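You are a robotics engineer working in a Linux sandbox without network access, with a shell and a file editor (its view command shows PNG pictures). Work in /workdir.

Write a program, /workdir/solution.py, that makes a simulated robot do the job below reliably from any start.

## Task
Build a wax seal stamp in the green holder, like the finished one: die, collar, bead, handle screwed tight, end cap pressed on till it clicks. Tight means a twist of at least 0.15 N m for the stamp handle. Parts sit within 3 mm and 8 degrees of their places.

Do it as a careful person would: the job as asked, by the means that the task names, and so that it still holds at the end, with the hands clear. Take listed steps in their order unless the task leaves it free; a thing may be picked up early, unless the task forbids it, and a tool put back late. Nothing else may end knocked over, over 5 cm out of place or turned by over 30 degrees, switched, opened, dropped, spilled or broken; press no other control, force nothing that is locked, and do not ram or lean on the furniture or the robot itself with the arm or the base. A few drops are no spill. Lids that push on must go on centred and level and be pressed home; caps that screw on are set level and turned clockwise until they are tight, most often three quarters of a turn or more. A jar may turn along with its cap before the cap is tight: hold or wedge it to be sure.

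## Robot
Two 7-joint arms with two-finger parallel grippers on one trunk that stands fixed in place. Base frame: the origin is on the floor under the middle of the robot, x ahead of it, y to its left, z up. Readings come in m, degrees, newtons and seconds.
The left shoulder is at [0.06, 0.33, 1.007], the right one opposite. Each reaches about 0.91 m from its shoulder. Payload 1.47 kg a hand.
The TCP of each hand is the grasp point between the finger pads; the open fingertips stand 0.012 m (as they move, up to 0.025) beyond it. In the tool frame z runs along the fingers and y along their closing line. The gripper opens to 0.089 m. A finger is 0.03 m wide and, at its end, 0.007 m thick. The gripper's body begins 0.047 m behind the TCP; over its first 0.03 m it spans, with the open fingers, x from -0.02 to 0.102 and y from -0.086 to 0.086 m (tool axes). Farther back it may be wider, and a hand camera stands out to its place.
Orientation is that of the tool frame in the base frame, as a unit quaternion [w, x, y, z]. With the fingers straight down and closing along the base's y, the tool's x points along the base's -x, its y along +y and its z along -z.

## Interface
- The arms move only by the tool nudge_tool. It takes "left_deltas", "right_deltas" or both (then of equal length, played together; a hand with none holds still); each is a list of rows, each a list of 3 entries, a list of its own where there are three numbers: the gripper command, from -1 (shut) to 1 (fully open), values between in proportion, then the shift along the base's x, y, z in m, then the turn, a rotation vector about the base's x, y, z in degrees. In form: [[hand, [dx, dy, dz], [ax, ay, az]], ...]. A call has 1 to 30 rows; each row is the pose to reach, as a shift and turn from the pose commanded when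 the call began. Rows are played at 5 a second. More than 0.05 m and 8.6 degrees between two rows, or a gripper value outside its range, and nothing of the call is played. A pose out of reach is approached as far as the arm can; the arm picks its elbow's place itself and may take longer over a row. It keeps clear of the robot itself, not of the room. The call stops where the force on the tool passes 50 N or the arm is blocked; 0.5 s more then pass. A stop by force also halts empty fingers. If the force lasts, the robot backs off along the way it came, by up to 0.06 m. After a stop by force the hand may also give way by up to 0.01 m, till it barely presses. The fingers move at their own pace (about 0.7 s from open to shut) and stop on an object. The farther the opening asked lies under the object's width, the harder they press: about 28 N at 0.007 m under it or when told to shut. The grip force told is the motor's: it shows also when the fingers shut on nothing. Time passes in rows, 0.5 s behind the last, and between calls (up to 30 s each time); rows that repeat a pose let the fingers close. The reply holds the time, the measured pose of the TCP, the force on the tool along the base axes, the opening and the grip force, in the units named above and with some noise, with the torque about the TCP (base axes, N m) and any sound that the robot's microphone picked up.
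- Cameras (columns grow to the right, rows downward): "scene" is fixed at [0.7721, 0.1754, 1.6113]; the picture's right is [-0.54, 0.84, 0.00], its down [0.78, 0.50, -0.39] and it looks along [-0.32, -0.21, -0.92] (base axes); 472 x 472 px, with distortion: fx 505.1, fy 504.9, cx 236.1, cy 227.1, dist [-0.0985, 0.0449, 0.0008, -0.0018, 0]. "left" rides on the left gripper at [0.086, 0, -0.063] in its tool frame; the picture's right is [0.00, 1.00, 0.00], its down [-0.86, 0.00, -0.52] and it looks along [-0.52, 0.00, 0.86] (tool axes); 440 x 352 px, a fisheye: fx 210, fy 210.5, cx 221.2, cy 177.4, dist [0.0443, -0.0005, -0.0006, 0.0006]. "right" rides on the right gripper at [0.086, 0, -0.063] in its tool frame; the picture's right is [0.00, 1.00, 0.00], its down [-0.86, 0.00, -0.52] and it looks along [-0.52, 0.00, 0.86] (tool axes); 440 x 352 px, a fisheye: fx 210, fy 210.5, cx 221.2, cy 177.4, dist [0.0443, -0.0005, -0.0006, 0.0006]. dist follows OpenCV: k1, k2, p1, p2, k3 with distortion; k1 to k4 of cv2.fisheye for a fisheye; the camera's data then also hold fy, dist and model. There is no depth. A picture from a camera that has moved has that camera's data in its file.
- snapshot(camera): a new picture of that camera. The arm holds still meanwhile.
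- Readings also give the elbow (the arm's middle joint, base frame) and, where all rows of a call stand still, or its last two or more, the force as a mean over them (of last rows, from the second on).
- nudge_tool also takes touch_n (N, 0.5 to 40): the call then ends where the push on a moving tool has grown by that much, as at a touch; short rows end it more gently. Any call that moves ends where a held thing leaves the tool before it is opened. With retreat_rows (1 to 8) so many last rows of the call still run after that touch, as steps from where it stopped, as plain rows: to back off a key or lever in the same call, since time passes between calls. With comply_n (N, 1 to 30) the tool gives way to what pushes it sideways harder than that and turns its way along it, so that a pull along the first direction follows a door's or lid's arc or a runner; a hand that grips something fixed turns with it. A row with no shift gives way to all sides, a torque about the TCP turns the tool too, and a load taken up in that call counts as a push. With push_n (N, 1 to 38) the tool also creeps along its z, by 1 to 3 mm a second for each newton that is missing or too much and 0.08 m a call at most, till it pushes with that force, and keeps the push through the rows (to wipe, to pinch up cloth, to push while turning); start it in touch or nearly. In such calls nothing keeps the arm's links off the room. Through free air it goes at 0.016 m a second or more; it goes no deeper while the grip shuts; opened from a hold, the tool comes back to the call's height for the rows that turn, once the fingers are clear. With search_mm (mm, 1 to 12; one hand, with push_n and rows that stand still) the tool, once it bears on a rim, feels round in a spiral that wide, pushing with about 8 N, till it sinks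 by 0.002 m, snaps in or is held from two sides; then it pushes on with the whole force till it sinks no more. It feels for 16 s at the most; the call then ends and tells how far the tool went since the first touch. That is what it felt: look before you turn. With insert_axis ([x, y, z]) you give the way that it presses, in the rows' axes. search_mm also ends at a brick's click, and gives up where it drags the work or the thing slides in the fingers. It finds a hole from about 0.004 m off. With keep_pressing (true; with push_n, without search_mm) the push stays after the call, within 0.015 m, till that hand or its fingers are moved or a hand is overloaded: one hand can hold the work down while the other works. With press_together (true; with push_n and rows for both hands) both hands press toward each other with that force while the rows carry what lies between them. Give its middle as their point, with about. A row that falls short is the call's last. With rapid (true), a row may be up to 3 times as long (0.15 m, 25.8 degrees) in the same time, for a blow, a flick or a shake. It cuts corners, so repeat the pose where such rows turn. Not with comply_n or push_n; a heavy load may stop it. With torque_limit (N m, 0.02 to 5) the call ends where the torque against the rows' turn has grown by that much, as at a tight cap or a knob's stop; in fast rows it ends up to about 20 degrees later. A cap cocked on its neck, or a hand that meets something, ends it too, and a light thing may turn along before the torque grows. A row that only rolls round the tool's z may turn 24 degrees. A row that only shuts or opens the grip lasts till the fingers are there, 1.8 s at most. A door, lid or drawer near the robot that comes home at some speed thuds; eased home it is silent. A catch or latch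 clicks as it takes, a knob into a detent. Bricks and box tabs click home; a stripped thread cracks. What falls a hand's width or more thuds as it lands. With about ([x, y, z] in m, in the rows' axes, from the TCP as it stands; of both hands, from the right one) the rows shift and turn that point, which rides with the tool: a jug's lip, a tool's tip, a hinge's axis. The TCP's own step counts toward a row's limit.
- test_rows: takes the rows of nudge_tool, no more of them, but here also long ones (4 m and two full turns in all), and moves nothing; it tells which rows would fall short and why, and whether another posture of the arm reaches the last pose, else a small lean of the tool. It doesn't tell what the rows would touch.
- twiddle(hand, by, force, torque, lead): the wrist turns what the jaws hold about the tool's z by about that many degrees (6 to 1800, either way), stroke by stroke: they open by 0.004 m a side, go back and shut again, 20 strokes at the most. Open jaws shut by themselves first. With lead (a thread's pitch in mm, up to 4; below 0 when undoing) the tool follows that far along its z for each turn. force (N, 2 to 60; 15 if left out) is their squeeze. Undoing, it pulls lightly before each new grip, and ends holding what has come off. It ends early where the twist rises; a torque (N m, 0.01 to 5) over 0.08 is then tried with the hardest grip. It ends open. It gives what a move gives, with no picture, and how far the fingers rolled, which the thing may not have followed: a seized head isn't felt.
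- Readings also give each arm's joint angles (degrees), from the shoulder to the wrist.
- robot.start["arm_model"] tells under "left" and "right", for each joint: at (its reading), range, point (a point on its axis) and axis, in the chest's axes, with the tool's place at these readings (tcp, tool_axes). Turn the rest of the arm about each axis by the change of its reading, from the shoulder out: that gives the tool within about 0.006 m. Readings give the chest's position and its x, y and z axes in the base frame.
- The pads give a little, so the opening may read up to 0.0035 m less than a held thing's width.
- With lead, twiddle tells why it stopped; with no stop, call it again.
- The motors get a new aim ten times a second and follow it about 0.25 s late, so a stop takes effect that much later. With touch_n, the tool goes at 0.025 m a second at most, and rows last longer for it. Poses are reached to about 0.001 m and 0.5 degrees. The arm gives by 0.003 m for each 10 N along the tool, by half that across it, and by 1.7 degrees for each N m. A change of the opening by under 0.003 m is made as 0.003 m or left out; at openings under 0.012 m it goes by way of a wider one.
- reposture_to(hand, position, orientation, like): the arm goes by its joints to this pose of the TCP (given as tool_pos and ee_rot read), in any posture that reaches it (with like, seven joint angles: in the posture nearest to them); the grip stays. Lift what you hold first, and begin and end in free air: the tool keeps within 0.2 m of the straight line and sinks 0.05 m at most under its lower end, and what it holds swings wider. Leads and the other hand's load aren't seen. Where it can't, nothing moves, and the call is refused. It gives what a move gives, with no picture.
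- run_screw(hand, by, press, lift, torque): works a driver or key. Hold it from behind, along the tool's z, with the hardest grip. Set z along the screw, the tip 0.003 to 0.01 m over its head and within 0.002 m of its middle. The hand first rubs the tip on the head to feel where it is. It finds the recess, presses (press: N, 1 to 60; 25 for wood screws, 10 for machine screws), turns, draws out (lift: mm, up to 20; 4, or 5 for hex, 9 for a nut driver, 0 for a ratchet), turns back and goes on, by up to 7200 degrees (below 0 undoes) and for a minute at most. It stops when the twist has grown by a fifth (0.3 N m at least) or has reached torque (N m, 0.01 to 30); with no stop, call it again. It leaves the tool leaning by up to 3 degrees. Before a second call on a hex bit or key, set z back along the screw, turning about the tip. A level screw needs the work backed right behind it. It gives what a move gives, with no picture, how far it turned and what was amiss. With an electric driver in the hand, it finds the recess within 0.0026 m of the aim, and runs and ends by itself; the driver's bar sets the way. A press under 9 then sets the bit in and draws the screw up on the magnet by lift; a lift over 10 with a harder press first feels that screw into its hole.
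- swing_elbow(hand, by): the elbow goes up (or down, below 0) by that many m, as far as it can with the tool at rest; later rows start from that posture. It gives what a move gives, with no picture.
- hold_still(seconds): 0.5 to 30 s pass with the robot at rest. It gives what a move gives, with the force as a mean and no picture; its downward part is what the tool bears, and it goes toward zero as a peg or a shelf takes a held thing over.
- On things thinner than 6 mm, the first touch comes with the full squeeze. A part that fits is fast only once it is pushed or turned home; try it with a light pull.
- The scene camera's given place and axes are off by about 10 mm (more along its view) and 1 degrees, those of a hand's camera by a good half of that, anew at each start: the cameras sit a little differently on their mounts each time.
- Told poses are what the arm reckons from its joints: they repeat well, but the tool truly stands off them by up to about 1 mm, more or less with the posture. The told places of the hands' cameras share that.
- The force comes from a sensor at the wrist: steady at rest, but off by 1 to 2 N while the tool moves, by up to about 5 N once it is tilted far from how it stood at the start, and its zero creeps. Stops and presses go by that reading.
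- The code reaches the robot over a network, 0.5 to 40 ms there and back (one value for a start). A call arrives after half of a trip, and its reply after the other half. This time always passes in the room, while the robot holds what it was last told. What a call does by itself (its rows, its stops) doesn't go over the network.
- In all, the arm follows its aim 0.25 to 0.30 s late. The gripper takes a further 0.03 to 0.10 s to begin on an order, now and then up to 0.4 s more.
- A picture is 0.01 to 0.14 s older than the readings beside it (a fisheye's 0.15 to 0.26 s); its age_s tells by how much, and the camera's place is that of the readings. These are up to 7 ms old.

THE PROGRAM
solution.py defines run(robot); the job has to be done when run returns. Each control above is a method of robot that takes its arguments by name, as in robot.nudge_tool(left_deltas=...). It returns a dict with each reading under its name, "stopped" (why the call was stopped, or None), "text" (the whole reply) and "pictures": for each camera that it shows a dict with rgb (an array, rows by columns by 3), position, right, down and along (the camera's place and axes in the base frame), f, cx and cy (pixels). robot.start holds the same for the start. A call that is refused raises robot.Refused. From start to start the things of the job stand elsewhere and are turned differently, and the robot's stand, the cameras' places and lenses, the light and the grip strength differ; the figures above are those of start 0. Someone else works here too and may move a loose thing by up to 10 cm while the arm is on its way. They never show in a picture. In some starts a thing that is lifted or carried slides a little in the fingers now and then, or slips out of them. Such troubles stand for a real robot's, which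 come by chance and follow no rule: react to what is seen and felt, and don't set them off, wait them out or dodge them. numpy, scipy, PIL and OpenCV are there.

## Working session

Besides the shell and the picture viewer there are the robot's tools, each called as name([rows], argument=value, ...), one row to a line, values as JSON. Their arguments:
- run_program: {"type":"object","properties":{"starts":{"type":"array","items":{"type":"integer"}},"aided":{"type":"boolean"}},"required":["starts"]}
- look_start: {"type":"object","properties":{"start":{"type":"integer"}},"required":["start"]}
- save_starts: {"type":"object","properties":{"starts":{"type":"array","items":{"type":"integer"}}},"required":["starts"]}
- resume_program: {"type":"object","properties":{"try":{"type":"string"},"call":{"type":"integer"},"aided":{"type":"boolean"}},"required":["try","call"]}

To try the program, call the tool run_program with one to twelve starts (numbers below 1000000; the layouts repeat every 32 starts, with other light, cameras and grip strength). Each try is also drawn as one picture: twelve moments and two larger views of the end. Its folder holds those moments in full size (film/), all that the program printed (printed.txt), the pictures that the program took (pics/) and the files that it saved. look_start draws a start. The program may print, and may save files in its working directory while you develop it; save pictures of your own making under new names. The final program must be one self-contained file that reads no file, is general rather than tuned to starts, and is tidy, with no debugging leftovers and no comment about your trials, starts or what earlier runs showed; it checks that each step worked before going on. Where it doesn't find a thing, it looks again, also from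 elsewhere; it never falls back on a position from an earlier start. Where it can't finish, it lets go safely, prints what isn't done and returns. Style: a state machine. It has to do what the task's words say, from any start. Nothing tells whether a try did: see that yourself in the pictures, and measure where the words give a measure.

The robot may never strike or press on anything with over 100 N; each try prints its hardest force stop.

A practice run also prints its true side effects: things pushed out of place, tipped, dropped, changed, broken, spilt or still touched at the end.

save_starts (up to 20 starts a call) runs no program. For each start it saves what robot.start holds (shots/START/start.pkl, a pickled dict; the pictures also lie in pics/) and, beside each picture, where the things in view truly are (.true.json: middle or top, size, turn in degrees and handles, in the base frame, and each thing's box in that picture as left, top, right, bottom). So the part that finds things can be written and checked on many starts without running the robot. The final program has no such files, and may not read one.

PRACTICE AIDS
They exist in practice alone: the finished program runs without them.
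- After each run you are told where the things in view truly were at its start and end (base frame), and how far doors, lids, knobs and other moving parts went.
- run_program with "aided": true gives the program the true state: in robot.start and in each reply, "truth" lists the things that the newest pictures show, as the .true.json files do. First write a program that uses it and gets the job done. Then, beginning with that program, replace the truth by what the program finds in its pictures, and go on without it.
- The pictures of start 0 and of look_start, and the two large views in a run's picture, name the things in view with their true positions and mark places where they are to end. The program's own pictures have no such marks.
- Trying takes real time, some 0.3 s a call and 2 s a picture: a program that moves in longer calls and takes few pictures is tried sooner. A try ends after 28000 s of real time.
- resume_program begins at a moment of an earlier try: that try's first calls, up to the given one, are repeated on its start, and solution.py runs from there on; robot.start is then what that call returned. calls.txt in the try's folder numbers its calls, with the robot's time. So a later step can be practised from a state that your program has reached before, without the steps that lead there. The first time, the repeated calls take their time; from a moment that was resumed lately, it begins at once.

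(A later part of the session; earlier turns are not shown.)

View /workdir/runs/051_start255/film.png

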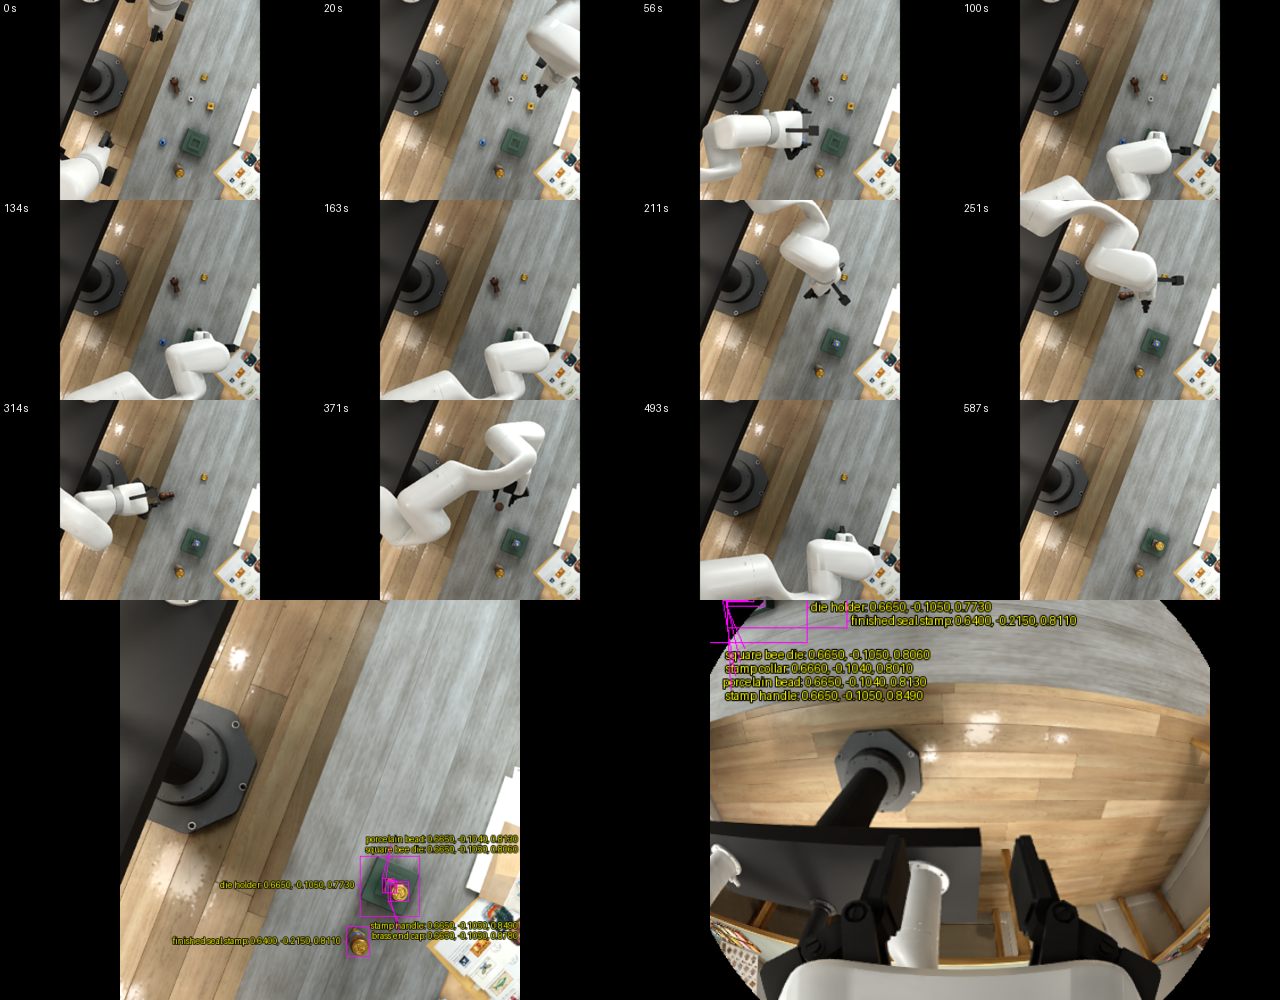

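```bash
cd /workdir; for s in runs/051_*; do echo ${s#runs/051_} $(awk '{c=substr($4,1,2); m["nu"]=".";m["sn"]="S";m["te"]="t";m["tw"]="W";m["re"]="R"; printf "%s", m[c]}' $s/calls.txt); done; cat runs/0{44,45,51}_*/printed.txt | sort | uniq -c; grep -l "left the" runs/0{44,45,51}_*/printed.txt | wc -l; for d in runs/0{44,45,51}_*; do grep -c twiddle $d/calls.txt; done | sort | uniq -c
```

```text
start253 RR.S.S.S.S.St..S.S.S.S.St.t.S.S.S.S.S.S.St.S....S....St.S....S.....St.t.S....S.....St.t.S........S.S.St.S....S..WWWW..St.t.S....S......S..t.
start254 RR.S.S.S.S.St..S.S.S.S.St.S....S.....St.S....S.....St.t.S....S.....St.t.S.......t..S.S.St.S........S.S.St.t.St..S.S.S.S.S.St.S....S..WWWW..St.t.S....S.......S..t.
start255 RR.S.S.S.S.St..S.S.S.S.St.S....S....St.S....S.....St.S....S.....St.t.S........S.S.St.t.St.R.S.S.S.S.S.St.Rt.S.........t..S.S.St.t.S.........S.S.St.S....S..WWWW..St.S....S.......S..t.
start256 RR.S.S.S.S.St..S.S.S.S.St.t.S....S....St.S....S.....St.t.S....S.....St.t.S........t..S.S.St.t.S....S..WWWW..St..S....S......S..t.
start257 RR.S.S.S.S.St..S.S.S.S.St.S....S.....St.t.S......t..S.S.S.S.S.St.S....S.....St.S....S.....St.t..S.......t...S.S.St.S........S.S.St.S....S..WWWW..St.S....S......S..t.
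start258 RR.S.S.S.S.St..S.S.S.S.St.t.S.S.S.S.S.S.St.S....S....St.S....S.....St.S....S.....St.t.S.........S.S.St.t.S....S..WWWW..St..t.S....S......S..t.
start259 RR.S.S.S.S.St..S.S.S.S.St.t.S....S.....St.S....S.....St.S....S.....St.S........S.S.St.S....S..WWWW..St..S....S......S..t.R
start260 RR.S.S.S.S.St..S.S.S.S.St.S.S.S.S.S.S.St.S....S.....St.S.......S.S.S.S.S.St.S....S.....St.S....S....S.S.........S.S.St.S....S.....St.S........S.S.St.Rt.S....S..WWWW..St.t.S.......S.S.S.S.S.St.t.S....S....S.S.......S..t.
start261 RR.S.S.S.S.St..S.S.S.S.St.t.S....S....St.t.S....S.....St.t.S....S....S.S.........S.S.St.S....S.....St.t.S........S.S.St.S....S..WWWW..St.t.S.......S.S.S.S.S.St.S....S.......S..t.
start262 RR.S.S.S.S.St..S.S.S.S.St.S....S......S.S.St.Rt.S.......S.S.S.S.S.St.S..........S.S.St.S.........S.S.S.S.S.S.S.S.St.S....S....St.S....S.....St.t.S....S.....St.S........S.S.St.t.S....S..WWWW..St..t.S....S......S..t.
      4 The cap left the fingers.
      2 The collar left the fingers.
      2 The die left the fingers.
      1 The handle left the fingers.
     32 The stamp is built.
      1 Trouble: the right arm fell short of its way
8
     32 4
```

```bash
cd /workdir; python3 - <<'E'
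from PIL import Image, ImageDraw
import glob
fs=[]
for r in ('051_start260','051_start261','045_start244'):
    p=sorted(glob.glob(f'runs/{r}/pics/*_left.png')+glob.glob(f'runs/{r}/pics/*_right.png'))
    fs+=[(r,p[-1]),(r,sorted(glob.glob(f'runs/{r}/film/*.png'))[-1])]
S=Image.new('RGB',(440*3,352*2))
for k,(r,f) in enumerate(fs):
    im=Image.open(f).convert('RGB'); im.thumbnail((440,352)); ImageDraw.Draw(im).text((5,5),r+' '+f.split('/')[-1],fill='yellow'); S.paste(im,(440*(k//2),352*(k%2)))
S.save('dev/v.png')
E
cmp solution.py runs/051_start262/solution.py && echo "solution.py is the tested file"; grep -n -i "#.*\(trial\|start\b\|run \|earlier\|debug\)\|TODO\|SAB\|truth" solution.py; grep -n "print(" solution.py
```

```text
solution.py is the tested file
527:        self.usable = self.mended(top)
546:        return self.usable & (np.linalg.norm((self.grid - place)[..., :2], axis=-1) < radius)
1061:            plans, usable = [], 0
1065:                usable += bool(options)
1066:                if usable >= (60 if aim == self.mount else 14):
1338:            if self.locate(name, views, self.table.usable):
1133:                print("Trouble:", trouble)
1136:        print("Not done: " + ", ".join(left) if left else "The stamp is built.")
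1319:        print("The", self.part.name, "left the fingers.")
```

View /workdir/dev/v.png

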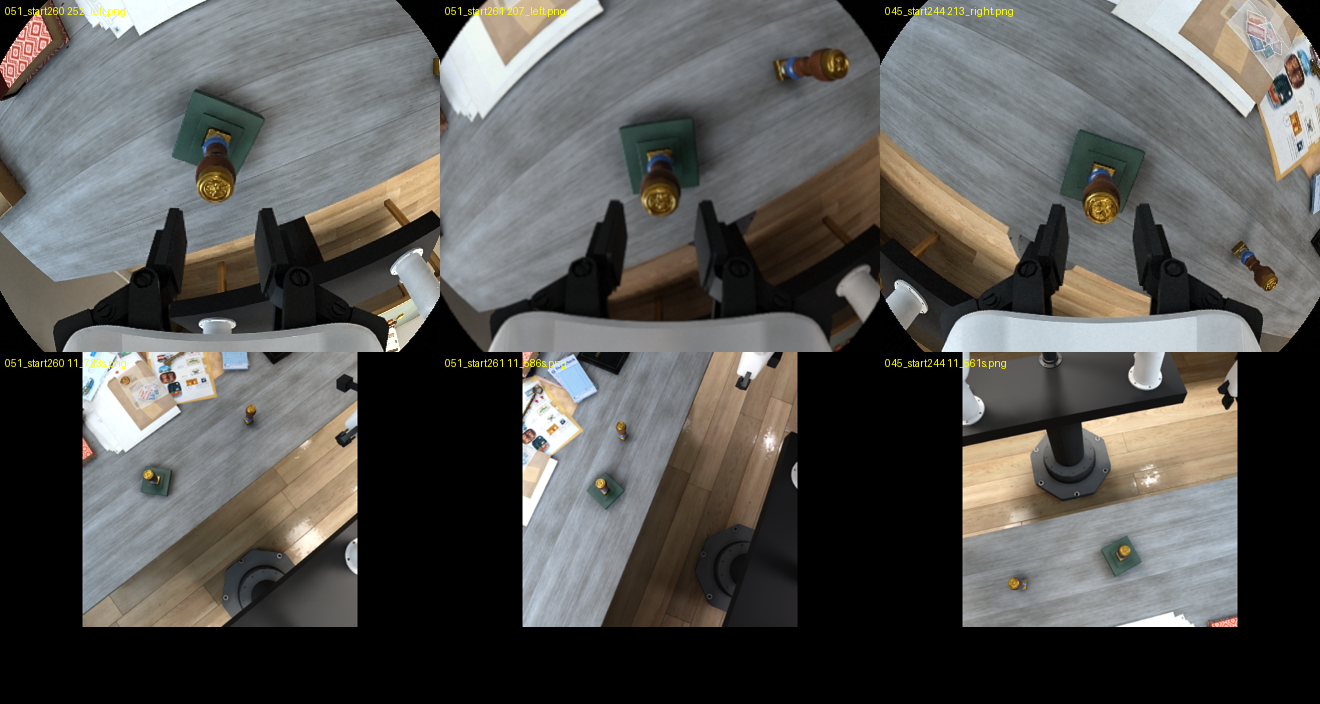

